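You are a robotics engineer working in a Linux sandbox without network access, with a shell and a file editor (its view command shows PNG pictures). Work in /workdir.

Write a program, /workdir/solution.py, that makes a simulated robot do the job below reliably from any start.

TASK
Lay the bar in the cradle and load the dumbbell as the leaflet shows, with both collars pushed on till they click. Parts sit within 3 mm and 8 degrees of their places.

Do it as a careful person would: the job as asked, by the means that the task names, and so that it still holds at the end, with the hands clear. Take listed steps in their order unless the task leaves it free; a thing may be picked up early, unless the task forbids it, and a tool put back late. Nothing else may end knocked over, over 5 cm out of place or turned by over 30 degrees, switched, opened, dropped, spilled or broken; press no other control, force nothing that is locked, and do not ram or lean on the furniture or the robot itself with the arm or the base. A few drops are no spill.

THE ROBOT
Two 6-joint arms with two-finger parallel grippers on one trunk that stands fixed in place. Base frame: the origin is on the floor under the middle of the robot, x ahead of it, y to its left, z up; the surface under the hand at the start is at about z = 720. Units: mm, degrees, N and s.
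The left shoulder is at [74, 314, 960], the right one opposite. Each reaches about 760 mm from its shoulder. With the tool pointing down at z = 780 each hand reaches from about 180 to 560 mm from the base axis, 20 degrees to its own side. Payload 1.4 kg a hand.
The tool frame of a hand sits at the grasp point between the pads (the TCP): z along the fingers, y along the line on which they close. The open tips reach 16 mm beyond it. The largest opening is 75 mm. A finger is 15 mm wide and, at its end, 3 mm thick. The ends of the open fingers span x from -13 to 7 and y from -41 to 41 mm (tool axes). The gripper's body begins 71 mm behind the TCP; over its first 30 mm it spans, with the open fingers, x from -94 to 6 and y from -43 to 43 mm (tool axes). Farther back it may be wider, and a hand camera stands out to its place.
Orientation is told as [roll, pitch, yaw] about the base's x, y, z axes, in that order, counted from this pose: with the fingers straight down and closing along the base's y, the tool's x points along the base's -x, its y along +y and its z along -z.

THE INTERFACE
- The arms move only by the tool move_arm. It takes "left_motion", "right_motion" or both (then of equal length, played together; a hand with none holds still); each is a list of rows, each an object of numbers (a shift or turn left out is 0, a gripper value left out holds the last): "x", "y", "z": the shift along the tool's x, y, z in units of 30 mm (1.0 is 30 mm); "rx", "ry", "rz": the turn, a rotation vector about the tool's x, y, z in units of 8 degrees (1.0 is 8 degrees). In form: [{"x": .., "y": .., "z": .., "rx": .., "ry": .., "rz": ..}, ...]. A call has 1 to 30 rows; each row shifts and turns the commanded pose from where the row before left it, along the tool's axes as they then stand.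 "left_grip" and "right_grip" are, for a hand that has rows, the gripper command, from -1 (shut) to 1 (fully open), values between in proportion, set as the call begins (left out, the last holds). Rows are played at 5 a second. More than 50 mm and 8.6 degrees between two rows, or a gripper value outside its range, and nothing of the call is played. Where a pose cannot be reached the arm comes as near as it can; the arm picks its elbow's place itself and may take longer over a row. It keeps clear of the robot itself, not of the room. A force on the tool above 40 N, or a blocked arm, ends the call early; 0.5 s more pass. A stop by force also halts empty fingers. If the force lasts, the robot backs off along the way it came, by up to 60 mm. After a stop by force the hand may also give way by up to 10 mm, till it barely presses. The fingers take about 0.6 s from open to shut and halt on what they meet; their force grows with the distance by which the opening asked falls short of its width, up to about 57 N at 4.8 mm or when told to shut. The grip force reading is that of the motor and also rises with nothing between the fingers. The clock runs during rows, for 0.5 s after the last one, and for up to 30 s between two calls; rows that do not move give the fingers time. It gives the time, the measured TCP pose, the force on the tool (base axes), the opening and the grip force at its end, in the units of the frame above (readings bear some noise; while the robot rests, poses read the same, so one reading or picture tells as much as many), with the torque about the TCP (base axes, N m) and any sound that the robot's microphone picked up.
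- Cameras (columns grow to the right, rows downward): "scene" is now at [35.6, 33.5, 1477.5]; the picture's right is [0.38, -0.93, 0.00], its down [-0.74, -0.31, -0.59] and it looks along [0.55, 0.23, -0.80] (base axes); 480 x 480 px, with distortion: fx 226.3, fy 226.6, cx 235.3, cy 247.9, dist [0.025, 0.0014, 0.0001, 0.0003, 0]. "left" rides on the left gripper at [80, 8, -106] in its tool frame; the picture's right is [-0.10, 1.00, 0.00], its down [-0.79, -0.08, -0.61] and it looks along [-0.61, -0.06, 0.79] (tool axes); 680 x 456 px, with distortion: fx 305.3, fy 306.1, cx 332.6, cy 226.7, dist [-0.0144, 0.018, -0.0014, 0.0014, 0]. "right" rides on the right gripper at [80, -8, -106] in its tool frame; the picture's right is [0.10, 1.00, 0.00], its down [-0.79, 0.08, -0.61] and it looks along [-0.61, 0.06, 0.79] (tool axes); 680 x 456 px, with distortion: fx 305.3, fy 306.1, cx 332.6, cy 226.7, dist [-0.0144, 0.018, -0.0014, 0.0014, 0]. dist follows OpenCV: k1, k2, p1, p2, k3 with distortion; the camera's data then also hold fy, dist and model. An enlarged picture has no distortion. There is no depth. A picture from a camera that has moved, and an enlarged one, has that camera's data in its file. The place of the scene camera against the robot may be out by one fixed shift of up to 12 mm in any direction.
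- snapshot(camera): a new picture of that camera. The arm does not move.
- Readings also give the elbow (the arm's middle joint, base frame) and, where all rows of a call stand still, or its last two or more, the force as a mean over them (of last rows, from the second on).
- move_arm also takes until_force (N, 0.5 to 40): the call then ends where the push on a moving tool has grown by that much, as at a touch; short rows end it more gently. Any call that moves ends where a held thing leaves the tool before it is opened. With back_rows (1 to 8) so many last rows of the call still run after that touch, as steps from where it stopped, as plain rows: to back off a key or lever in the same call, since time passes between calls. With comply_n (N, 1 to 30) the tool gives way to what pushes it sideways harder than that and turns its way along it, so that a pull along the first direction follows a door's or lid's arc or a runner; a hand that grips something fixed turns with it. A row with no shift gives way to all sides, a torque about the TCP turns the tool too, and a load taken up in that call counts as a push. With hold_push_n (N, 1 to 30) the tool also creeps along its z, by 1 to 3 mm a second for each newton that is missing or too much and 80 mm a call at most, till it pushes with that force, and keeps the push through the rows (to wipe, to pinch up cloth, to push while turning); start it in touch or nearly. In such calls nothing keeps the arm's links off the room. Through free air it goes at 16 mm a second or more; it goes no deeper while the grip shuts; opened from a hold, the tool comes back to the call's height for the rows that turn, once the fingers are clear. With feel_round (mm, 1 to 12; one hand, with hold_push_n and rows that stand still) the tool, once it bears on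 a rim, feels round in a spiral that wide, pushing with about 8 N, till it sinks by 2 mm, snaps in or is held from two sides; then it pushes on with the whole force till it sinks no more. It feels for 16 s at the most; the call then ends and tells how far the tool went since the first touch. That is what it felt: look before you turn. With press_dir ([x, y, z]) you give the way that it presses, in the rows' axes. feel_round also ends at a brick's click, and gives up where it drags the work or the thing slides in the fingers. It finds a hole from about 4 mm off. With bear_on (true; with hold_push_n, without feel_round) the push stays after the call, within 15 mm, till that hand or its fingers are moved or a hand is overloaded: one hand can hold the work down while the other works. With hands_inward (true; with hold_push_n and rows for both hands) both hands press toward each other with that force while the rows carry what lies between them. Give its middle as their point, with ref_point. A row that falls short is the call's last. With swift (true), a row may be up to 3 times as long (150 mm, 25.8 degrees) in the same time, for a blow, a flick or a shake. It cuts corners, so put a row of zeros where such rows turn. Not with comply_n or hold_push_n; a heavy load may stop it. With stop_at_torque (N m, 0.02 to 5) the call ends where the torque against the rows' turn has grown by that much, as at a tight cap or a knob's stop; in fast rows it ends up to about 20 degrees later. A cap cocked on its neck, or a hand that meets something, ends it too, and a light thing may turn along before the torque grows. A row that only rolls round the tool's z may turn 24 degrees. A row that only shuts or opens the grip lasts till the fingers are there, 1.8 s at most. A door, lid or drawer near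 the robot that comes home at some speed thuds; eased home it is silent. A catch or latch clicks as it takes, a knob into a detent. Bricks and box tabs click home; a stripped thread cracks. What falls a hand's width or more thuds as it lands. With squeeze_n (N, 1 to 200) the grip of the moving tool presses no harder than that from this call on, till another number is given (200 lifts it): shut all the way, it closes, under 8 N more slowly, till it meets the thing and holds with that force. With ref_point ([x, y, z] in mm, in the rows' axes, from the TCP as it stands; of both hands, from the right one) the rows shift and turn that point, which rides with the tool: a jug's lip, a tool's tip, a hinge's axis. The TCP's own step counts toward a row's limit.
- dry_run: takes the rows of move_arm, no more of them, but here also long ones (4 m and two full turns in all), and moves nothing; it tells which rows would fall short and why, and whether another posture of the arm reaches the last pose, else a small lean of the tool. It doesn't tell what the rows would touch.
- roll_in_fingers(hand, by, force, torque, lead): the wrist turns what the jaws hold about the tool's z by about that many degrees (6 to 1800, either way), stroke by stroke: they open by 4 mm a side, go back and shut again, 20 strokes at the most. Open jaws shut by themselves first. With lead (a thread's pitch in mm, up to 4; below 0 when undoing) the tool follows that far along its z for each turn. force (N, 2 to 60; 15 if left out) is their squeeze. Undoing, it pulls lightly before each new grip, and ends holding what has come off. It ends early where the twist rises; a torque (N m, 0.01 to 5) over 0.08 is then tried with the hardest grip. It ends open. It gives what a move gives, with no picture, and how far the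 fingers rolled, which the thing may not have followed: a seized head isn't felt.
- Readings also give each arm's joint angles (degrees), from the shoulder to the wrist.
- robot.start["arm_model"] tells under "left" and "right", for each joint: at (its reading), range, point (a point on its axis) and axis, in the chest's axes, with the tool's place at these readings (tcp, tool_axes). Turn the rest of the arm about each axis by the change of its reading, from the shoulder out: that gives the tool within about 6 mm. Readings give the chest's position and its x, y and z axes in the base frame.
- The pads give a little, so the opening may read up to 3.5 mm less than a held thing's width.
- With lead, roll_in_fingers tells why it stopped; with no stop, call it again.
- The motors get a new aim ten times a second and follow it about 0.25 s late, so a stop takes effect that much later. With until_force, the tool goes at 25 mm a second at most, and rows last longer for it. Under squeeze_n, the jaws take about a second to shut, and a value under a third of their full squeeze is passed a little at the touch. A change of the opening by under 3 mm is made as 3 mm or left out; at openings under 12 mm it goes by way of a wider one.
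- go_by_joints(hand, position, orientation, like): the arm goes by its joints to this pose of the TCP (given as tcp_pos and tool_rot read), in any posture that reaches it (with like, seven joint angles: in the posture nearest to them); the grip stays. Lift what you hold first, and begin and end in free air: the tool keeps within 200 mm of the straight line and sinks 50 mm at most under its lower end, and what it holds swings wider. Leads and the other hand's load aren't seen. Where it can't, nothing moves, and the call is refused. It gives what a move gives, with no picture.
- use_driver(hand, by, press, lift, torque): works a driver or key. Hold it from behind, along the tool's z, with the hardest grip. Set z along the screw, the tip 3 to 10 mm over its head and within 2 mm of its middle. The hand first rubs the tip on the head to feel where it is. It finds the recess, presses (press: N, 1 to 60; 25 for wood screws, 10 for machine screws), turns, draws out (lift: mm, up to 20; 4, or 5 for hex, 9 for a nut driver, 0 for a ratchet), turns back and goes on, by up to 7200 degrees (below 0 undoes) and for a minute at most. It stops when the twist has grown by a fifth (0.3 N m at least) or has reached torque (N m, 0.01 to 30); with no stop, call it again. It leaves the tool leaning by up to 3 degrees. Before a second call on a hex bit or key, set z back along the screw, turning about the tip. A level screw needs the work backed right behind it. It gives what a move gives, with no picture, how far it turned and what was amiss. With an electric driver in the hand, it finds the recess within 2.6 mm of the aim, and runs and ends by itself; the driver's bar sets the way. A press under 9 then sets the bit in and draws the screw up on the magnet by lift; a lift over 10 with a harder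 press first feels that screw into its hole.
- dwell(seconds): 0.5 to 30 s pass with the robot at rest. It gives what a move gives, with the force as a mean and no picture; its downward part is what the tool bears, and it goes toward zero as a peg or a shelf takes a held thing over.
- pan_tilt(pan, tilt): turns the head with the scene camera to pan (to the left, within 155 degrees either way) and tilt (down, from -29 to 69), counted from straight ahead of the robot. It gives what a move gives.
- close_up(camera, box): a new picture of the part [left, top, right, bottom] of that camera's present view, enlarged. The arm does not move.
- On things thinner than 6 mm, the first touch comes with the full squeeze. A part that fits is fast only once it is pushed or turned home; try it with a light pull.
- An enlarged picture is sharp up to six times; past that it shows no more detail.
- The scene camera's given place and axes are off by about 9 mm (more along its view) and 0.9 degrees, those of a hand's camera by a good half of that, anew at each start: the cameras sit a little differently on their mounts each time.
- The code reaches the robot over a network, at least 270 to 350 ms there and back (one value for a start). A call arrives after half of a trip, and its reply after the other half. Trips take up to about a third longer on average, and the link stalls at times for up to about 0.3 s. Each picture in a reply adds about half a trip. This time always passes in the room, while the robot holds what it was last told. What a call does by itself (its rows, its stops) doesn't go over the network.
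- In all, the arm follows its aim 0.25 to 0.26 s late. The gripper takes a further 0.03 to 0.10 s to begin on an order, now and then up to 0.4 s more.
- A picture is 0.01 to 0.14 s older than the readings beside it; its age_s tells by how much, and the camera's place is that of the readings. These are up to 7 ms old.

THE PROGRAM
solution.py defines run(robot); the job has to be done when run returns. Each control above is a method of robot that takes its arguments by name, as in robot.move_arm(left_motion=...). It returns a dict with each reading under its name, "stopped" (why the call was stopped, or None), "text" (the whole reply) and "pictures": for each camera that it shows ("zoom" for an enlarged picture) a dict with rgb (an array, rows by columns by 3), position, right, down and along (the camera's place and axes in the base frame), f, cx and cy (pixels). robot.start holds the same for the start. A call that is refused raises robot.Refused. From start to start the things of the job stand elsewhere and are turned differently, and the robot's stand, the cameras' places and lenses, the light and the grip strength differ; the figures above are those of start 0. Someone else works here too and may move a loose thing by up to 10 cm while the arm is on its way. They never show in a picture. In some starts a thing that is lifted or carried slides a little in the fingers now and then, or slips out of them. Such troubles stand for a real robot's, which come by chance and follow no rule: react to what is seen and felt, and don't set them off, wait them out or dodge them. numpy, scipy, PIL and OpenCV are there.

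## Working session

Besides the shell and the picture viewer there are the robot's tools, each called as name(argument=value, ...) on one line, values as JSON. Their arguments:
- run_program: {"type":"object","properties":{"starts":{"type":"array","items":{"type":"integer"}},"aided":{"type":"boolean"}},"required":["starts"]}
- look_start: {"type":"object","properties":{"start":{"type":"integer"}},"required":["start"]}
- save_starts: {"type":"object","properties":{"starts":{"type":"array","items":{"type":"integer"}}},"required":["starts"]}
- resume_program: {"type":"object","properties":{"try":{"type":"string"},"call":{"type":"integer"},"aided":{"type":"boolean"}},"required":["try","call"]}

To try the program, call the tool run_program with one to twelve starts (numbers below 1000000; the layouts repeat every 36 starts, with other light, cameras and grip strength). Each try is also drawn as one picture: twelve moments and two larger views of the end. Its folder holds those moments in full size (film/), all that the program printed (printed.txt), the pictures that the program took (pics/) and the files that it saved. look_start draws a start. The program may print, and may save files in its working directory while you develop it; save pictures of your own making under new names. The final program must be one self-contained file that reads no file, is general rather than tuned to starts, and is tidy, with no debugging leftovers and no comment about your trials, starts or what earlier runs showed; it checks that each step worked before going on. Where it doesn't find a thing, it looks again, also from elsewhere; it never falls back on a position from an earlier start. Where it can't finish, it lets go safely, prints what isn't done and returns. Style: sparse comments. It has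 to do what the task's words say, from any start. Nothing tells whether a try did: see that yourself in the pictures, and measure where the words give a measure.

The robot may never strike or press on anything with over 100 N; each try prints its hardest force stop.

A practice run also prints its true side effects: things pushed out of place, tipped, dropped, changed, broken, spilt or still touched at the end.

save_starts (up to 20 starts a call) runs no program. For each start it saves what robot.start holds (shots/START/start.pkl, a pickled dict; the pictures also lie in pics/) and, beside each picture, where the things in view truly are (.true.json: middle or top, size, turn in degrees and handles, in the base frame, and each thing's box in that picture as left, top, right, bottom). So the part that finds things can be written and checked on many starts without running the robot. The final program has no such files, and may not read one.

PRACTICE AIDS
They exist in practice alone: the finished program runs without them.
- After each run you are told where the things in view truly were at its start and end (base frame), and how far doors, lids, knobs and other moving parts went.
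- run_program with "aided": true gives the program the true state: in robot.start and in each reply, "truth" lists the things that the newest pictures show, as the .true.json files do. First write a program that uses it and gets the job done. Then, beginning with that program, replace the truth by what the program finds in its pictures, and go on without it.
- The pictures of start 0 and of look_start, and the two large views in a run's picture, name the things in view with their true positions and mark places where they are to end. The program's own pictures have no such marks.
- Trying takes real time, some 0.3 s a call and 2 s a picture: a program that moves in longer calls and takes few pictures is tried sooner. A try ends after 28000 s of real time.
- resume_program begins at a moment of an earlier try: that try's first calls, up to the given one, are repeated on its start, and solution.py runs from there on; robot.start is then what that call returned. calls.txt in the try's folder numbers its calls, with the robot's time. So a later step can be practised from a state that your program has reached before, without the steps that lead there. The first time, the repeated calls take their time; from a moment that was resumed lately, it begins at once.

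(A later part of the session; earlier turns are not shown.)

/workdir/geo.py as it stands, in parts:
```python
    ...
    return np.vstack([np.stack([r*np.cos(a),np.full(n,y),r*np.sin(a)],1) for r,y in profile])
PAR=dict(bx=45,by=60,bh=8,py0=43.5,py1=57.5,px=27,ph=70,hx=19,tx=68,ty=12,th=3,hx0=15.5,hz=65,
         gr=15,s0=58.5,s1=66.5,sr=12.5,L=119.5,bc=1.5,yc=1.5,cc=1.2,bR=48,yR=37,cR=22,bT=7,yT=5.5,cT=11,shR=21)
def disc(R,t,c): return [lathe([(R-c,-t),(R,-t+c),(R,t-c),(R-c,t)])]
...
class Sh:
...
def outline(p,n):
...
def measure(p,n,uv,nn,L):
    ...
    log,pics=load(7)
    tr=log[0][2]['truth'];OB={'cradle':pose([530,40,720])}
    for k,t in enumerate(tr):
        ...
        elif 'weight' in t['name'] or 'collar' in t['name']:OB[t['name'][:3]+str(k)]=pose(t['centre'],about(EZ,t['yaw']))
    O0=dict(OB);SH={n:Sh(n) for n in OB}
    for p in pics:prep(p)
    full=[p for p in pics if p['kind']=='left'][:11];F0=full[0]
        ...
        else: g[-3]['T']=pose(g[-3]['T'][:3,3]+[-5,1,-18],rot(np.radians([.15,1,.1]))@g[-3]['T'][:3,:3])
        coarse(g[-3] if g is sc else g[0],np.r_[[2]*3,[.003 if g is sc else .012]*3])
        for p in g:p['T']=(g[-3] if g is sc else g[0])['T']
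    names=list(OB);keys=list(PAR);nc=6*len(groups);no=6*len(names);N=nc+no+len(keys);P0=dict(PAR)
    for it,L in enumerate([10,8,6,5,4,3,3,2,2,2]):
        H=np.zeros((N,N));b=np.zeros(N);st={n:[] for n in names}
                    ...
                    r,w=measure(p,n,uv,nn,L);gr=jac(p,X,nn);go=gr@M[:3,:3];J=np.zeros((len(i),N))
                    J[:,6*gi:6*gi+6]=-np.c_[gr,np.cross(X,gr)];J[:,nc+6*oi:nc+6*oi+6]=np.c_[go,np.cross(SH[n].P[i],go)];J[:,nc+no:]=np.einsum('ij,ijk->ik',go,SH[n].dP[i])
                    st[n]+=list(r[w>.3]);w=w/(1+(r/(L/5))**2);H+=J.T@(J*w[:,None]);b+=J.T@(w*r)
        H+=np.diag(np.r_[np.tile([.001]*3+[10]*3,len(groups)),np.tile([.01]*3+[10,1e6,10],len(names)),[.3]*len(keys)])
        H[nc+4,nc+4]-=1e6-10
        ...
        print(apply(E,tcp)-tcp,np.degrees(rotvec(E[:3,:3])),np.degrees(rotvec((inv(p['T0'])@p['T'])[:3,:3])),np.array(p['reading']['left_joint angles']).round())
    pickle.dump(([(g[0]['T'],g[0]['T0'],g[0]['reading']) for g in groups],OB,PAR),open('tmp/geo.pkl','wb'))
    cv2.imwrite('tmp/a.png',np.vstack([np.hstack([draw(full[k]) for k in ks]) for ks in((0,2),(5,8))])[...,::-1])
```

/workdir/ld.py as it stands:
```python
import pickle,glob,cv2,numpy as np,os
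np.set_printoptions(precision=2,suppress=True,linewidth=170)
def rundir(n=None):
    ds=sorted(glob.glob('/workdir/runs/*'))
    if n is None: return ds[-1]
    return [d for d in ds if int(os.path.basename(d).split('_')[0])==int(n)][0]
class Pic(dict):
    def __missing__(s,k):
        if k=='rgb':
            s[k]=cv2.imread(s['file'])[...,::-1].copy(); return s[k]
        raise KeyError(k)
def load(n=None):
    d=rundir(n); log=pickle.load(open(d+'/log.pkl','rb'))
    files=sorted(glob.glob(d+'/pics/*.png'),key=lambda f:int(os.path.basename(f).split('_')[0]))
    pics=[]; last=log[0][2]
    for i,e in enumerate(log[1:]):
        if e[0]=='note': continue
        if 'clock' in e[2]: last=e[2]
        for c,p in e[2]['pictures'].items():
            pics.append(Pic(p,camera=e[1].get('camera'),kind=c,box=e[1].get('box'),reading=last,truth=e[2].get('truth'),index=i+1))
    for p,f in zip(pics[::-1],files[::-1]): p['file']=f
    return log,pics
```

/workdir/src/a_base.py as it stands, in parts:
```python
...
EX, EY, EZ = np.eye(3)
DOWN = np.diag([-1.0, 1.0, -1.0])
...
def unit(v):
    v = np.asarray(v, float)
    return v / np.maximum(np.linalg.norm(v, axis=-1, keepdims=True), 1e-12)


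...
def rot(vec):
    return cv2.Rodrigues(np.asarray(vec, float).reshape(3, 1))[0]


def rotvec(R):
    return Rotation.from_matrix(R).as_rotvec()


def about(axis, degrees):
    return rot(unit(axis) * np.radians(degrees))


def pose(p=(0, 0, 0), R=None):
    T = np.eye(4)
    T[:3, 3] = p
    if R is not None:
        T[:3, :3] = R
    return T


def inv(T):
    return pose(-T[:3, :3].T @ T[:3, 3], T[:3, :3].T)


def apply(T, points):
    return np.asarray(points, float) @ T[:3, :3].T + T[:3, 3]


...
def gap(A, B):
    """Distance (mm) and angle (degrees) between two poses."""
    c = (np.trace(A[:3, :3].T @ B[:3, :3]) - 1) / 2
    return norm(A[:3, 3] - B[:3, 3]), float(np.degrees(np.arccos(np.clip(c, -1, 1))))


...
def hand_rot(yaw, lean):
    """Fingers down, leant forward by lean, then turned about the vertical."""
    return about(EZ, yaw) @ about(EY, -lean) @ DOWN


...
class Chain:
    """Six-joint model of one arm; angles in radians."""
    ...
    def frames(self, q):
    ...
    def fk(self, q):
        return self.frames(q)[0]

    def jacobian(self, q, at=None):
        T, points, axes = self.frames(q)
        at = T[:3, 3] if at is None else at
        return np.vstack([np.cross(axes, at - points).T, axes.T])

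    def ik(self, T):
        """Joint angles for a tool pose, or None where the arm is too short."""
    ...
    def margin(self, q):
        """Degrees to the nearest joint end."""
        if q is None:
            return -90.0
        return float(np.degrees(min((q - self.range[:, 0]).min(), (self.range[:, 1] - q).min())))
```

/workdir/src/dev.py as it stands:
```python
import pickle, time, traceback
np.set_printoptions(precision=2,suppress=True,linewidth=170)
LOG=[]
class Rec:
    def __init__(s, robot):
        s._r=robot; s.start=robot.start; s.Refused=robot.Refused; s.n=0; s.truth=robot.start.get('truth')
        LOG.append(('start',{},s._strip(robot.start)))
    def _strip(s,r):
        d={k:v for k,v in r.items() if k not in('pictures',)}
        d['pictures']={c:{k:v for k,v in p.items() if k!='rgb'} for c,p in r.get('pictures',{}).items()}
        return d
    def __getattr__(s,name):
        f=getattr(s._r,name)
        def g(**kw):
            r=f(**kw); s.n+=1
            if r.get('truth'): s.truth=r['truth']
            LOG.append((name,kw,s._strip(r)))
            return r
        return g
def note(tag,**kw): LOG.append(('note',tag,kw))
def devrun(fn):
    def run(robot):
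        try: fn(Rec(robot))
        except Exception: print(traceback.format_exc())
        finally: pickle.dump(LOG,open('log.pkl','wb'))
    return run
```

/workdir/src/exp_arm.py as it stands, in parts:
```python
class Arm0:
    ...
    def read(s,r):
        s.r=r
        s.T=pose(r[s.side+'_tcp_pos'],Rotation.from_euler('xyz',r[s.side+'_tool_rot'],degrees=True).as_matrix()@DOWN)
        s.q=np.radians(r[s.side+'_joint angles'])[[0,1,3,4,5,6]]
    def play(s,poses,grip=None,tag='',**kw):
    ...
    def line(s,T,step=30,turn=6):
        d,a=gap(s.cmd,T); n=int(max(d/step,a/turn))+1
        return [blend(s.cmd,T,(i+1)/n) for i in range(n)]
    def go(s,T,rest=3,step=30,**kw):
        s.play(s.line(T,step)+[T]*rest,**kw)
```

View /workdir/tmp/a.png

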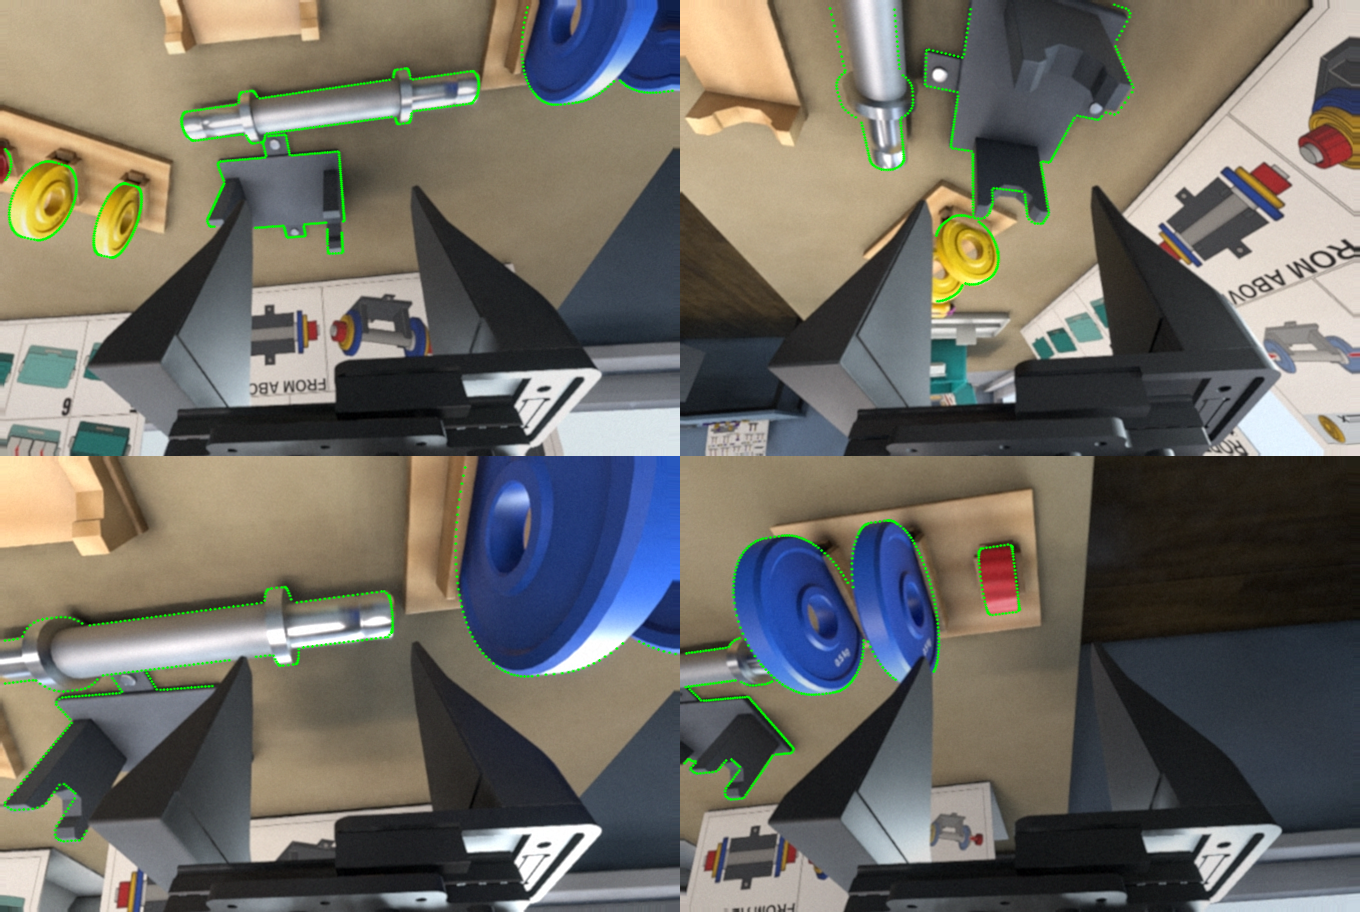

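```bash
cd /workdir; python3 - <<'E'
s=open('geo.py').read()
s=s.replace("bx=45,by=60,bh=8,py0=43.5,py1=57.5,px=27,ph=70,hx=19,tx=68,ty=12,th=3,hx0=15.5,hz=65,","bx=42.5,by=60,bh=6,py0=43,py1=57,px=26,ph=72,hx=19,tx=65,ty=11.5,th=3,hx0=14.6,hz=68,")
s=s.replace("gr=15,s0=58.5,s1=66.5,sr=12.5,L=119.5","gr=14,s0=58,s1=66,sr=12,L=119")
s=s.replace("pose([530,40,720])","pose([520,40,720])").replace("OFF=0\n","OFF=float(sys.argv[1]) if len(sys.argv)>1 else 0\n")
s=s.replace("[.003 if g is sc else .012]*3])","[.01 if g is sc else .012]*3])").replace("[10,8,6,5,4,3,3,2,2,2]","[12,12,10,10,8,6,5,4,3,3,2,2,2]")
open('geo.py','w').write(s)
E
python3 geo.py 0.5 | head -1;  python3 geo.py 0 | head -2; python3 geo.py -0.5 | sed -n '1,4p;11p'
cat > t4.py <<'E'
exec(open('src/a_base.py').read())
from ld import *
from scipy.optimize import least_squares
log,pics=load(7); c=Chain(log[0][2],'left')
G,OB,PAR=pickle.load(open('tmp/geo.pkl','rb'))
def tw(d): return pose(d[:3],rot(np.radians(d[3:])))
D=[]
for T,T0,r in G[1:]:
    Tt=pose(r['left_tcp_pos'],Rotation.from_euler('xyz',r['left_tool_rot'],degrees=True).as_matrix()@DOWN); D.append((T,inv(Tt)@T0,c.ik(Tt)))
def grav(q):
    T,P,A=c.frames(q); pts=[((P[1]+P[2])/2,1.4,2),((P[2]+P[3])/2,1.0,3),((P[3]+P[4])/2,.45,4),(P[5],.4,5),(apply(T,[-44,0,-95]),.7,6)]
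    t=np.zeros(6)
    for p,m,n in pts: t[:n]+=(np.cross(A,p-P)[:,2]*-9.81*m/1000)[:n]
    return t
def res(x,k,pr=False):
    R=[]
    for T,M,q in D:
        E=inv(c.fk(q+np.radians(x[:6]+k*x[12:]*grav(q)))@M@tw(x[6:12])@inv(M))@T@inv(M); e=np.r_[E[:3,3],np.degrees(rotvec(E[:3,:3]))]
        if pr: print(e)
        R+=list(e/[.3,.3,.3,.1,.1,.1])
    return np.r_[R,x/([3]*6+[4]*3+[.5]*3+[1]*6)]
for k in (0,1):
    s=least_squares(res,np.zeros(18),args=(k,)); print(s.cost,s.x)
res(s.x,1,True)
E
python3 t4.py
```

```text
{'cradle': 0.3, 'bar': 0.41, 'blu1': 0.3, 'yel2': 0.31, 'blu3': 0.23, 'yel4': 0.24, 'red5': 0.3, 'red6': 0.36}
{'cradle': 0.24, 'bar': 0.33, 'blu1': 0.22, 'yel2': 0.24, 'blu3': 0.19, 'yel4': 0.24, 'red5': 0.24, 'red6': 0.38}
{'bx': 44.66, 'by': 59.88, 'bh': 5.78, 'py0': 43.11, 'py1': 56.86, 'px': 25.65, 'ph': 73.77, 'hx': 19.15, 'tx': 66.18, 'ty': 11.29, 'th': 3.06, 'hx0': 14.88, 'hz': 69.06, 'gr': 13.99, 's0': 57.86, 's1': 66.1, 'sr': 12.13, 'L': 118.7, 'bc': 1.94, 'yc': 1.24, 'cc': 1.23, 'bR': 47.98, 'yR': 36.39, 'cR': 21.88, 'bT': 6.91, 'yT': 5.12, 'cT': 10.74, 'shR': 20.61}
{'cradle': 0.22, 'bar': 0.3, 'blu1': 0.26, 'yel2': 0.27, 'blu3': 0.2, 'yel4': 0.27, 'red5': 0.22, 'red6': 0.29}
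{'bx': 44.71, 'by': 59.92, 'bh': 5.67, 'py0': 43.11, 'py1': 56.87, 'px': 25.63, 'ph': 73.66, 'hx': 19.15, 'tx': 66.16, 'ty': 11.26, 'th': 3.01, 'hx0': 14.9, 'hz': 68.99, 'gr': 14.0, 's0': 57.88, 's1': 66.13, 'sr': 12.15, 'L': 118.72, 'bc': 2.03, 'yc': -1.19, 'cc': 1.24, 'bR': 48.01, 'yR': 35.18, 'cR': 21.86, 'bT': 6.94, 'yT': 3.92, 'cT': 10.75, 'shR': 20.62}
cradle [519.53  40.11 720.01] [520.  40. 720.] [ 0.  57.3 -0. ]
bar [426.81  92.57 740.35] [427.  93. 741.] [-2.63 57.24 -0.16]
[  4.04   0.77 -14.33] [0.17 1.7  0.18] [-1.66 -0.44  0.08] [-26.   6.   0. 102.  72.  90. -25.]
1462.02926479355 [ 1.35 -2.02  3.23 -3.89  1.98  2.49  2.21 -2.11  1.98 -0.46 -0.01  0.32  0.    0.    0.    0.    0.    0.  ]
953.0797073709706 [ 1.38 -6.19  5.77 -3.32  1.96  2.43  2.07 -5.86  8.03 -0.4   0.05  0.23 -0.    0.3  -0.49  1.28  2.81  0.  ]
[ 1.62 -1.33  1.58  0.18 -0.07 -0.08]
[ 2.71 -0.73 -1.26 -0.12 -0.91 -0.14]
[ 1.3  -2.39 -0.47 -0.71 -0.68  0.19]
[-2.88 -2.6  -2.07 -0.94  0.76  0.56]
[ 0.56 -0.91  1.28  0.51 -0.31 -0.11]
[-0.17 -0.03  0.81  0.26 -0.21 -0.03]
[-3.35 -2.31  1.15 -0.63 -0.01 -0.09]
[-0.23  3.26 -0.34  0.4   0.53 -0.11]
[0.33 4.76 0.53 0.58 0.42 0.01]
[ 2.46  0.79 -0.84  0.35 -0.18 -0.07]
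[-2.36  1.51 -0.3   0.13  0.63 -0.12]
```

```bash
cd /workdir; cat >> geo.py <<'E'
    def dr(p):
        im=np.zeros((480,680,3),np.uint8);h,w=p['im'].shape[:2];im[:h,:w]=p['im']
        for n in OB:
            i,X,uv,nn,M=outline(p,n)
            if len(i)<5:continue
            r,w=measure(p,n,uv,nn,2)
            for u,m,a,b in zip(uv,nn,r,w):
                if b>.3:cv2.line(im,tuple((u*8).astype(int)),tuple(((u+m*a*20)*8).astype(int)),(0,255,0),1,cv2.LINE_AA,3)
        return im
    cv2.imwrite('tmp/a.png',np.vstack([np.hstack([dr(p) for p in ps]) for ps in((full[0],zs[0],full[1]),(full[8],full[4],sc[0]))])[...,::-1])
    print([np.round(gap(a['T0'],b['T0']),2) for a,b in zip(full,zs)][:6], {k:full[0][k] for k in('f','fy','cx','cy','dist')},{k:zs[0][k] for k in('f','cx','cy')})
E
python3 geo.py -0.25 | tail -1
```

```text
[array([0.1, 0. ]), array([0., 0.]), array([0.14, 0.01]), array([0., 0.]), array([0., 0.]), array([0., 0.])] {'f': 305.3, 'fy': 306.1, 'cx': 332.6, 'cy': 226.7, 'dist': array([-0.01,  0.02, -0.  ,  0.  ,  0.  ])} {'f': 608.3, 'cx': 326.1, 'cy': 224.4}
```

View /workdir/tmp/a.png

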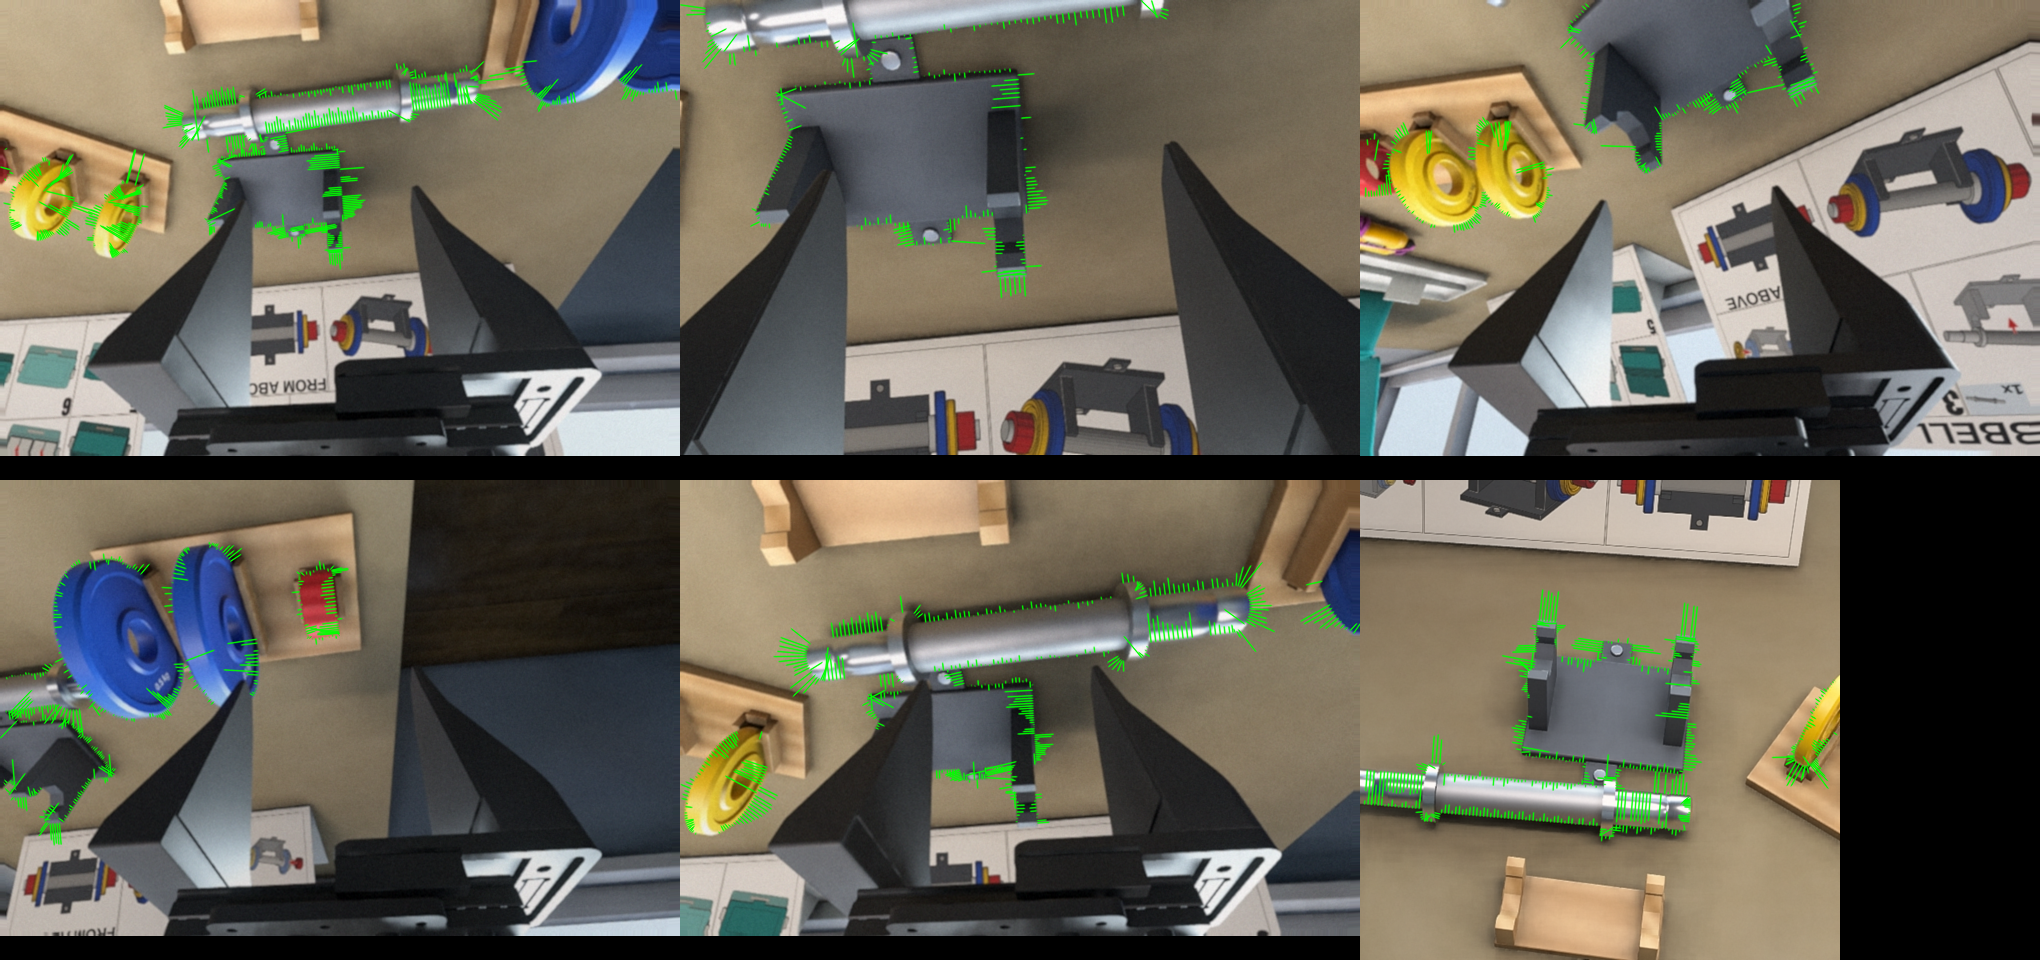

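```bash
cd /workdir; python3 - <<'E'
s=open('geo.py').read()
s=s.replace("bx=42.5,by=60,bh=6,py0=43,py1=57,px=26,ph=72,hx=19,tx=65,ty=11.5,th=3,hx0=14.6,hz=68,","bx=45,by=60,bh=6,py0=43,py1=57,px=25.5,ph=75.5,hx=19,tx=67,ty=11.5,th=3,hx0=14.6,hz=70,")
s=s.replace("sr=12,L=119","sr=12.3,L=119.5")
s=s.replace("N=nc+no+len(keys);","N=nc+no+len(keys)+9;IN=np.zeros((3,3));kd=lambda p:2 if p['camera']=='scene' else int(p['kind']=='zoom');")
s=s.replace("J[:,nc+no:]=np.einsum('ij,ijk->ik',go,SH[n].dP[i])","J[:,nc+no:-9]=np.einsum('ij,ijk->ik',go,SH[n].dP[i]);k=N-9+3*kd(p);J[:,k:k+3]=np.c_[(nn*X[:,:2]/X[:,2:]).sum(1)*p['f']/100,nn]")
s=s.replace("[.3]*len(keys)])","[1e6 if k in('bR','yR','cR','bT','yT','cT','shR') else .3 for k in keys],[1]*9])")
s=s.replace("        SH={n:Sh(n) for n in OB}\n","        SH={n:Sh(n) for n in OB};e=d[-9:].reshape(3,3);IN+=e\n        for p in pics:a=e[kd(p)];p['f']*=1+a[0]/100;p['cx']+=a[1];p['cy']+=a[2]\n")
s=s.replace("[12,12,10,10,8,6,5,4,3,3,2,2,2]","[12,12,10,10,8,8,8,6,6,6,5,5,4,4,3,3,3,3,2,2,2]")
s+="    print(IN)\n"
open('geo.py','w').write(s)
E
python3 geo.py -0.5 | sed -n '1,4p;11p;24,27p'; python3 t4.py
```

```text
{'cradle': 0.21, 'bar': 0.27, 'blu1': 0.24, 'yel2': 0.22, 'blu3': 0.19, 'yel4': 0.22, 'red5': 0.27, 'red6': 0.39}
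{'bx': 44.82, 'by': 60.02, 'bh': 5.64, 'py0': 43.17, 'py1': 56.95, 'px': 25.69, 'ph': 73.83, 'hx': 19.23, 'tx': 66.23, 'ty': 11.21, 'th': 3.11, 'hx0': 14.93, 'hz': 69.12, 'gr': 14.03, 's0': 57.91, 's1': 66.08, 'sr': 12.38, 'L': 118.78, 'bc': 2.03, 'yc': 2.37, 'cc': 1.66, 'bR': 48.0, 'yR': 37.0, 'cR': 22.0, 'bT': 7.0, 'yT': 5.5, 'cT': 11.0, 'shR': 21.0}
cradle [519.84  39.91 720.01] [520.  40. 720.] [ 0.  57.3 -0. ]
bar [427.06  92.49 740.19] [427.  93. 741.] [-2.58 57.24 -0.16]
[  3.65   2.43 -19.19] [0.24 1.77 0.21] [-1.72 -0.52  0.1 ] [-26.   6.   0. 102.  72.  90. -25.]
[[-0.22 -0.14  0.59]
 [-0.21 -0.28  0.91]
 [-0.51 -4.09  4.99]]
1493.8124848949583 [ 1.34 -2.1   3.2  -3.81  1.97  2.5   2.08 -2.19  2.56 -0.47  0.    0.32  0.    0.    0.    0.    0.    0.  ]
960.5146512574207 [ 1.38 -6.39  6.09 -3.19  1.96  2.45  1.96 -6.16  8.86 -0.42  0.06  0.23  0.    0.31 -0.57  1.42  3.    0.  ]
[ 1.6  -1.54  1.75  0.16 -0.14 -0.06]
[ 2.62 -0.85 -1.11 -0.17 -0.91 -0.06]
[ 1.42 -2.18 -0.37 -0.64 -0.73  0.27]
[-3.09 -2.46 -2.23 -0.89  0.97  0.37]
[ 0.58 -1.02  1.28  0.47 -0.34 -0.08]
[-0.11 -0.13  0.6   0.21 -0.26 -0.08]
[-3.35 -2.1   1.07 -0.57 -0.02  0.01]
[-0.11  3.19 -0.4   0.36  0.51 -0.15]
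[ 0.52  4.81  0.37  0.55  0.41 -0.05]
[ 2.45  0.73 -0.74  0.41 -0.2  -0.06]
[-2.54  1.57 -0.16  0.11  0.7  -0.11]
```

```bash
cd /workdir; python3 - <<'E'
s=open('geo.py').read()
s=s.replace("[(g[0]['T'],g[0]['T0'],g[0]['reading']) for g in groups]","[(g[0]['T'],g[0]['T0'],g[0]['reading'],H[6*k:6*k+6,6*k:6*k+6]) for k,g in enumerate(groups)]").replace("[1]*9])","[1e9]*9])")
open('geo.py','w').write(s)
s=open('t4.py').read()
s=s.replace("for T,T0,r in G[1:]:","for T,T0,r,H in G[1:]:\n    S=np.diag([1,1,1,57.3,57.3,57.3]);C=S@np.linalg.inv(H)@S*1.5**2+np.diag([.1]*3+[.03]*3)**2;print('sd',np.sqrt(np.diag(C)));W=np.linalg.cholesky(np.linalg.inv(C)).T")
s=s.replace("c.ik(Tt)))","c.ik(Tt),W))").replace("for T,M,q in D","for T,M,q,W in D").replace("@inv(M))@T@inv(M)",")@T").replace("list(e/[.3,.3,.3,.1,.1,.1])","list(W@e)")
open('t4.py','w').write(s)
E
python3 geo.py -0.5 | sed -n '1,4p;11,22p'; python3 t4.py
```

```text
{'cradle': 0.22, 'bar': 0.28, 'blu1': 0.25, 'yel2': 0.25, 'blu3': 0.19, 'yel4': 0.22, 'red5': 0.28, 'red6': 0.35}
{'bx': 44.78, 'by': 59.98, 'bh': 5.64, 'py0': 43.15, 'py1': 56.92, 'px': 25.67, 'ph': 73.71, 'hx': 19.2, 'tx': 66.16, 'ty': 11.21, 'th': 3.11, 'hx0': 14.91, 'hz': 69.06, 'gr': 14.03, 's0': 57.91, 's1': 66.08, 'sr': 12.34, 'L': 118.74, 'bc': 2.07, 'yc': 2.37, 'cc': 1.71, 'bR': 48.0, 'yR': 37.0, 'cR': 22.0, 'bT': 7.0, 'yT': 5.5, 'cT': 11.0, 'shR': 21.0}
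cradle [519.67  40.06 720.01] [520.  40. 720.] [ 0.  57.3 -0. ]
bar [426.95  92.61 740.15] [427.  93. 741.] [-2.61 57.24 -0.09]
[  2.16   1.38 -15.13] [0.15 1.57 0.14] [-1.53 -0.38  0.09] [-26.   6.   0. 102.  72.  90. -25.]
[-0.29 -5.4  -5.34] [ 0.29 -4.04  1.  ] [-3.98  1.18 -0.38] [26. 43.  0. 64. 73. 90. 26.]
[-0.82 -8.04  0.53] [-0.56 -3.5   1.64] [-3.11  2.33  0.4 ] [29. 55.  0. 52. 53. 90. -1.]
[-1.85 -8.33 -0.27] [-0.13 -3.6   1.48] [-1.    3.14  2.06] [ 27.  50.   0.  63.  52.  77. -41.]
[ 0.23 -5.74 12.21] [-0.84 -1.72  1.68] [-1.64  1.69 -0.95] [ 31.  30.   0. 107.   3. 111.  22.]
[ 0.33 -5.09 -5.06] [ 0.12 -3.98  1.01] [-3.94  1.05 -0.48] [27. 50.  0. 74. 56. 90. 26.]
[ 0.82 -2.96 -4.24] [ 0.96 -3.89  0.97] [-3.77  1.65  0.02] [16. 45.  0. 87. 48. 90. 16.]
[-1.92 -9.26 -2.79] [-0.36 -4.19  0.97] [-0.16  3.93  1.77] [ 34.  48.   0.  80.  54.  90. -53.]
[ 1.45  2.09 -3.05] [ 1.69 -3.55  1.07] [-3.35  2.28  0.4 ] [ -1.  22.   0. 102.  57.  90.  -2.]
[ 1.22  3.58 -3.51] [ 2.08 -3.14  0.94] [-2.92  2.46  0.7 ] [-11.  25.   0. 102.  53.  90. -11.]
[ 1.04 -0.56 -0.01] [ 1.56 -3.33  1.08] [0.7  3.22 1.94] [ -3.  17.   0. 109.  51.  80. -73.]
[ 0.2   2.22 -3.45] [ 1.43 -3.48  1.07] [-3.48 -0.44 -1.72] [  3.  24.   0. 102.  55.  90.  52.]
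sd [0.46 0.5  0.24 0.1  0.08 0.06]
sd [0.38 0.62 0.34 0.17 0.09 0.07]
sd [0.45 0.45 0.25 0.1  0.1  0.08]
sd [0.65 0.89 0.6  0.27 0.2  0.18]
sd [0.29 0.28 0.18 0.08 0.07 0.05]
sd [0.43 0.39 0.26 0.14 0.13 0.07]
sd [0.39 0.61 0.28 0.15 0.11 0.1 ]
sd [0.29 0.56 0.27 0.14 0.07 0.06]
sd [0.38 0.54 0.28 0.16 0.09 0.07]
sd [0.31 0.22 0.2  0.05 0.07 0.08]
sd [0.37 0.58 0.25 0.17 0.09 0.06]
2611.9031459316175 [ 1.53 -1.49  2.74 -3.53  2.2   3.38  6.01 -2.82  0.62 -1.02 -0.84  0.54  0.    0.    0.    0.    0.    0.  ]
1372.5367037978283 [ 1.55 -7.41  5.51 -3.41  2.14  2.88  4.38 -7.62 10.1  -0.6  -0.41  0.3  -0.    0.35 -0.33  1.23  4.28 -0.  ]
[-2.57 -0.18  0.59  0.3   0.11 -0.06]
[-1.95 -1.78 -2.75 -0.64  0.45  0.17]
[-3.52 -1.81 -1.54 -0.67  0.59  0.62]
[-4.34  6.97  1.01  1.59  0.81  1.21]
[-1.43 -0.18  0.84  0.09 -0.08 -0.23]
[-0.76  0.53  0.84  0.27  0.08 -0.07]
[-3.3   2.22  2.91  0.23  0.61  0.33]
[ 3.16  3.56 -0.07  1.05 -0.14 -0.31]
[ 5.4   1.68  0.09  0.88 -0.39 -0.37]
[ 1.26 -2.25 -2.53 -0.23 -0.23 -0.42]
[-0.62  5.92  1.74  1.32  0.35  0.06]
```

```bash
cd /workdir; python3 - <<'E'
s=open('t4.py').read().replace("print('sd',np.sqrt(np.diag(C)));","")
s=s[:s.index("def res(")]+'''
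qm=np.mean([d[2] for d in D],0)
def res(x,k,pr=False):
    R=[]
    for T,M,q,W in D:
        B=pose([350,200,850])@tw(x[18:24]*np.r_[[k[1]]*3,[k[2]]*3])@pose([-350,-200,-850])
        E=inv(B@c.fk(q+np.radians(x[:6]+k[0]*x[12:18]*grav(q)+k[3]*x[24:30]*(q-qm)))@M@tw(x[6:12]))@T; e=np.r_[E[:3,3],np.degrees(rotvec(E[:3,:3]))]
        if pr: print(e)
        R+=list(W@e)
    return np.r_[R,x/([3]*6+[4]*3+[.5]*3+[1]*6+[15]*3+[2]*3+[2]*6)]
for k in ((0,1,0,0),(1,1,0,0),(0,1,1,0),(0,0,0,1),(1,0,0,1),(1,1,1,0),(1,1,0,1),(1,1,1,1)):
    s=least_squares(res,np.zeros(30),args=(k,)); print(k,round(s.cost),s.x.round(1).tolist())
res(s.x,k,True)
'''
open('t4.py','w').write(s)
E
python3 t4.py
```

```text
(0, 1, 0, 0) 258 [0.4, 0.5, -0.1, -3.5, 1.5, 1.2, 0.7, -0.4, 2.9, -0.1, 0.3, 0.0, -0.0, -0.0, 0.0, 0.0, 0.0, -0.0, -14.7, -0.7, 3.8, 0.0, 0.0, 0.0, 0.0, 0.0, 0.0, 0.0, 0.0, 0.0]
(1, 1, 0, 0) 128 [0.6, -2.1, 1.0, -3.3, 1.6, 1.3, 1.0, -2.0, 5.5, -0.1, 0.2, -0.0, 0.0, 0.1, -0.1, 0.5, 1.1, 0.0, -12.9, -0.8, 1.0, 0.0, 0.0, 0.0, 0.0, 0.0, 0.0, 0.0, 0.0, 0.0]
(0, 1, 1, 0) 122 [0.7, 1.6, -0.4, -3.4, 1.7, 1.4, 1.2, 0.6, 2.7, 0.0, 0.2, -0.0, -0.0, 0.0, -0.0, 0.0, 0.0, 0.0, -14.3, 0.1, 7.4, -0.2, -1.1, 0.1, 0.0, 0.0, 0.0, 0.0, 0.0, 0.0]
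(0, 0, 0, 1) 639 [1.2, -3.0, 4.0, -4.0, 1.8, 2.0, 2.0, -3.0, 4.9, -0.2, 0.1, 0.0, 0.0, 0.0, 0.0, 0.0, 0.0, -0.0, -0.0, 0.0, -0.0, 0.0, 0.0, -0.0, 1.1, 1.8, -0.2, -0.3, -0.2, 0.1]
(1, 0, 0, 1) 557 [1.2, -4.5, 5.3, -4.4, 1.8, 2.1, 2.2, -3.5, 5.6, -0.3, 0.0, 0.0, -0.0, 0.1, -0.2, 1.4, 2.4, -0.0, -0.0, -0.0, -0.0, -0.0, -0.0, -0.0, 1.1, 1.5, 0.4, 1.0, 0.7, 0.1]
(1, 1, 1, 0) 86 [0.7, -0.1, 0.3, -3.5, 1.8, 1.5, 1.2, -1.3, 5.0, 0.0, 0.2, 0.0, -0.0, 0.1, -0.0, 0.4, 0.8, 0.0, -13.3, -0.2, 6.7, -0.3, -0.8, 0.1, 0.0, 0.0, 0.0, 0.0, 0.0, 0.0]
(1, 1, 0, 1) 117 [0.4, 0.6, 0.2, -3.9, 1.6, 1.3, 0.9, -3.0, 6.6, -0.1, 0.3, 0.0, 0.0, -0.1, 0.1, 0.7, 0.5, 0.0, -13.4, -1.3, 5.4, 0.0, 0.0, -0.0, -0.0, 1.3, -0.1, 0.1, -0.7, 0.0]
(1, 1, 1, 1) 79 [0.7, 1.7, -0.3, -3.8, 1.7, 1.4, 1.1, -1.7, 5.5, -0.0, 0.2, 0.0, -0.0, -0.1, 0.1, 0.5, 0.6, -0.0, -14.0, -0.3, 9.5, -0.2, -0.8, 0.2, -0.1, 0.8, -0.1, 0.1, -0.4, 0.0]
[-0.07 -1.33  0.19 -0.16 -0.    0.04]
[-0.2  -1.05 -0.07 -0.29  0.01 -0.15]
[-0.53 -1.34 -0.55 -0.27  0.11  0.07]
[-0.41  6.24  1.88  1.62 -0.02  0.47]
[ 0.35 -0.21  0.42 -0.12 -0.12 -0.06]
[-0.34  0.   -0.17 -0.02  0.09  0.12]
[-0.14 -0.12  0.17  0.01  0.06  0.06]
[ 0.2   0.11 -0.35  0.    0.06 -0.03]
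[-0.08  0.4   0.04  0.08 -0.06  0.01]
[ 0.32 -0.19 -0.02 -0.03 -0.06 -0.07]
[ 0.04 -0.13  0.07  0.02  0.04 -0.03]
```

```bash
cd /workdir; cat > exp.py <<'E'
def main(robot):
    L=Arm0(robot,'left'); R=Arm0(robot,'right')
    R.go(pose([290,-420,1000],DOWN))
    robot.pan_tilt(pan=8,tilt=56)
    p=robot.snapshot(camera='scene')['pictures']['scene']
    def zoom(P,h=40):
        d=np.array(P)-p['position']; u=p['cx']+p['f']*(d@p['right'])/(d@p['along']); v=p['cy']+p['f']*(d@p['down'])/(d@p['along'])
        robot.close_up(camera='scene',box=[int(u-h),int(v-h),int(u+h),int(v+h)])
    P=np.array([380,90,1060.]); view=unit(P-p['position'])
    for k in (1,0):
        best=None
        for s in (1,-1):
            for a in range(0,360,10):
                z=about(view,a)@unit(np.cross(view,EY)); v=s*view
                Rm=np.array([np.cross(v,z),v,z] if k else [v,np.cross(z,v),z]).T
                T=pose(P,Rm)@pose([25,0,35]); m=L.c.margin(L.c.ik(T))
                if best is None or m>best[0]: best=(m,T)
        print(best[0]); q0=L.c.ik(L.cmd); q1=L.c.ik(best[1])
        L.play([L.c.fk(q0+(q1-q0)*s) for s in np.linspace(0,1,26)]+[best[1]]*3,grip=-1); zoom(P,45)
    T=pose([330,250,1050],hand_rot(0,75)); q0=L.c.ik(L.cmd); q1=L.c.ik(T)
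    L.play([L.c.fk(q0+(q1-q0)*s) for s in np.linspace(0,1,26)]+[T]*3)
    for g in (1,0.2,-0.6,-1):
        L.play([L.cmd]*4,grip=g); robot.snapshot(camera='left'); robot.close_up(camera='left',box=[200,150,470,331])
    R.go(pose([330,-300,1050],hand_rot(0,75)))
    for g in (1,-0.6):
        R.play([R.cmd]*4,grip=g); robot.snapshot(camera='right')
    R.go(pose([440,-170,900],hand_rot(-28,20)),grip=1)
    for P,y,l in (([470,-170,830],-28,20),([450,-210,820],40,20)):
        R.go(pose(P,hand_rot(y,l))); robot.snapshot(camera='right')
    R.go(pose([350,-300,950],DOWN))
    # stiffness: lean gently on the left post of the fixed cradle
    L.go(pose([520,125,900],hand_rot(0,30)))
    L.go(pose([520,125,785],hand_rot(0,30)),tag='free')
    for y in (110,100,90,80,70,60,125):
        L.go(pose([520,y,785],hand_rot(0,30)),step=8,tag='y%d'%y)
    L.go(pose([520,125,900],hand_rot(0,30)))
    L.go(pose([520,220,900],hand_rot(0,30)))
    for z in (760,735,725,715,705,695,760):
        L.go(pose([520,220,z],hand_rot(0,30)),step=8,tag='z%d'%z)
run=devrun(main)
E
cat src/a_base.py src/dev.py src/exp_arm.py exp.py > solution.py
```

```text
(no output)
```

run_program(starts=[10])

```text
start 10: the program ran to its end; ended at 101 s after 49 calls; force stops 0; side effects: none; picture: runs/008_start10/film.png
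truly, at the start (base frame, mm): dumbbell bar middle [427.0, 93.0, 741.0], turned -87.0 degrees; blue weight plate middle [371.0, 308.0, 778.0], turned 2.0 degrees; yellow weight plate middle [507.0, -115.0, 767.0], turned 152.0 degrees; blue weight plate middle [373.0, 248.0, 778.0], turned 2.0 degrees; yellow weight plate middle [478.0, -168.0, 767.0], turned 152.0 degrees; red collar middle [371.0, 368.0, 752.0], turned 2.0 degrees; red collar middle [445.0, -218.0, 752.0], turned -28.0 degrees; plate rest middle [475.0, -166.0, 732.0], turned -118.0 degrees; plate rest middle [375.0, 308.0, 735.0], turned -88.0 degrees; orange wound rope middle [451.0, -400.0, 736.0], turned -92.0 degrees; bar rest middle [350.0, 40.0, 737.0], turned -90.0 degrees; white rope tray middle [374.0, -545.0, 745.0], turned -90.0 degrees
truly, at the end (base frame, mm): dumbbell bar middle [427.0, 93.0, 741.0], turned -87.0 degrees; blue weight plate middle [371.0, 308.0, 778.0], turned 2.0 degrees; yellow weight plate middle [507.0, -115.0, 767.0], turned 152.0 degrees; blue weight plate middle [373.0, 248.0, 778.0], turned 2.0 degrees; yellow weight plate middle [478.0, -168.0, 767.0], turned 152.0 degrees; red collar middle [371.0, 368.0, 752.0], turned 2.0 degrees; red collar middle [445.0, -218.0, 752.0], turned -28.0 degrees; plate rest middle [375.0, 308.0, 735.0], turned -88.0 degrees; bar rest middle [350.0, 40.0, 737.0], turned -90.0 degrees; orange wound rope middle [451.0, -400.0, 736.0], turned -92.0 degrees; leaflet middle [769.0, 116.0, 853.0], turned -87.0 degrees; plate rest middle [475.0, -166.0, 732.0], turned -118.0 degrees; white rope tray middle [374.0, -545.0, 745.0], turned -90.0 degrees; white rope tray middle [570.0, -545.0, 745.0], turned -90.0 degrees
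25.429855182878164
27.85436102408407
```

```bash
cd /workdir; cat > t2.py <<'E'
exec(open('src/a_base.py').read())
from ld import *
log,pics=load()
c=Chain(log[0][2],'left')
for e in log:
    if e[0]=='note' and e[2]['side']=='left' and e[2]['name']:
        n=e[2]; J=c.jacobian(n['q']); r=n['r']
        w=np.r_[np.array(r.get('left_mean force',r['left_force']))/1000,r['left_ft_torque']]
        print(n['name'][:4],np.degrees(n['qc']-n['q']).round(1).tolist(), (-J.T@w).round(1).tolist(), n['T'][:3,3].tolist(),(w[:3]*1000).round().tolist())
ims=[]
for k,p in enumerate(pics[1:3]):
    r=p['reading'];T=pose(r['left_tcp_pos'],Rotation.from_euler('xyz',r['left_tool_rot'],degrees=True).as_matrix()@DOWN)
    a0=-110 if k==0 else -75
    A,Z=np.meshgrid(np.arange(a0,a0+150,.2),np.arange(-115,35,.2))
    d=apply(T,np.stack([A,A*0,Z] if k==0 else [A*0,A,Z],-1))-p['position']
    u=p['cx']+p['f']*(d@p['right'])/(d@p['along']); v=p['cy']+p['f']*(d@p['down'])/(d@p['along'])
    im=cv2.remap(((p['rgb']/255)**.6*255).astype(np.uint8),u.astype('f'),v.astype('f'),cv2.INTER_CUBIC)
    for a in range(-110,80,10):
        for z in range(-110,40,10): cv2.circle(im,((a-a0)*5,(z+115)*5),4 if a==z==0 else 1,(255,0,0),-1)
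    ims.append(im)
b=[cv2.resize(pics[i]['rgb'],(750,503)) for i in (3,6,-2,-1)]
cv2.imwrite('tmp/a.png',np.vstack([np.hstack(ims),np.hstack(b[:2]),np.hstack(b[2:])])[...,::-1])
E
python3 t2.py
```

```text
free [-0.4, 1.1, 0.3, -0.7, -0.7, 0.3] [-0.3, 0.8, 0.6, 0.2, 0.0, 0.0] [521.9, 123.4, 794.4] [0.0, -1.0, 2.0]
y110 [0.4, 1.1, -0.9, 0.6, 0.0, 0.5] [0.7, -0.5, -2.3, -1.6, -0.3, 0.2] [521.2, 113.8, 790.8] [-6.0, 4.0, 2.0]
y100 [0.4, 1.2, -0.9, 1.0, 0.5, 0.4] [0.5, -0.7, -2.5, -1.7, -0.2, 0.3] [522.3, 101.3, 791.4] [-7.0, 4.0, 1.0]
y90 [0.3, 1.3, -0.8, 0.8, 0.6, 0.5] [0.6, -0.6, -2.2, -1.5, -0.2, 0.2] [522.4, 90.1, 792.9] [-6.0, 4.0, 1.0]
y80 [0.3, 1.4, -1.2, 1.0, 0.6, 0.3] [0.6, -0.7, -2.5, -1.8, -0.2, 0.3] [521.3, 81.2, 791.9] [-7.0, 5.0, 1.0]
y70 [0.3, 1.4, -1.1, 0.9, 0.6, 0.3] [0.7, -0.7, -2.6, -1.8, -0.2, 0.3] [521.4, 70.9, 792.0] [-7.0, 5.0, 1.0]
y60 [0.3, 1.3, -1.1, 1.0, 0.7, 0.4] [0.6, -1.0, -2.8, -1.9, -0.2, 0.2] [522.1, 61.1, 792.0] [-7.0, 5.0, 1.0]
y125 [-2.3, -1.7, 1.2, 2.4, 3.3, -2.2] [-3.0, 0.1, 2.5, 1.9, 1.0, -0.4] [519.8, 91.3, 779.9] [6.0, -9.0, -3.0]
z760 [-0.1, 1.3, 0.3, -0.6, -0.8, -0.5] [-0.2, 1.2, 0.8, 0.2, -0.0, -0.0] [524.3, 220.3, 771.0] [0.0, -1.0, 3.0]
z735 [-0.1, 1.2, 0.4, -0.7, -0.8, -0.5] [-0.2, 1.2, 0.7, 0.2, 0.0, -0.0] [525.2, 220.0, 745.4] [-0.0, -0.0, 3.0]
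z725 [-0.1, 1.3, 0.4, -0.8, -0.7, -0.5] [-0.0, 1.1, 0.8, 0.2, -0.1, -0.0] [525.8, 220.0, 736.6] [0.0, -0.0, 2.0]
z715 [-0.1, 1.7, 0.3, -1.1, -0.7, -0.5] [-0.3, 2.0, 0.8, 0.1, 0.0, -0.0] [525.5, 220.0, 728.0] [-1.0, -0.0, 5.0]
z705 [-0.1, 3.2, 0.2, -2.5, -0.7, -0.4] [-0.1, 3.7, 0.5, -0.4, -0.1, -0.1] [525.6, 220.1, 727.6] [-6.0, 1.0, 11.0]
z695 [-0.1, 4.8, -0.1, -3.9, -0.7, -0.3] [-0.2, 5.8, 0.4, -0.9, -0.1, 0.0] [525.2, 219.9, 727.2] [-10.0, 1.0, 18.0]
z760 [-0.1, -1.1, -0.2, 0.9, -0.7, -0.2] [-0.0, -0.6, 0.7, 0.7, 0.0, -0.1] [519.2, 221.5, 751.9] [4.0, -1.0, -3.0]
```

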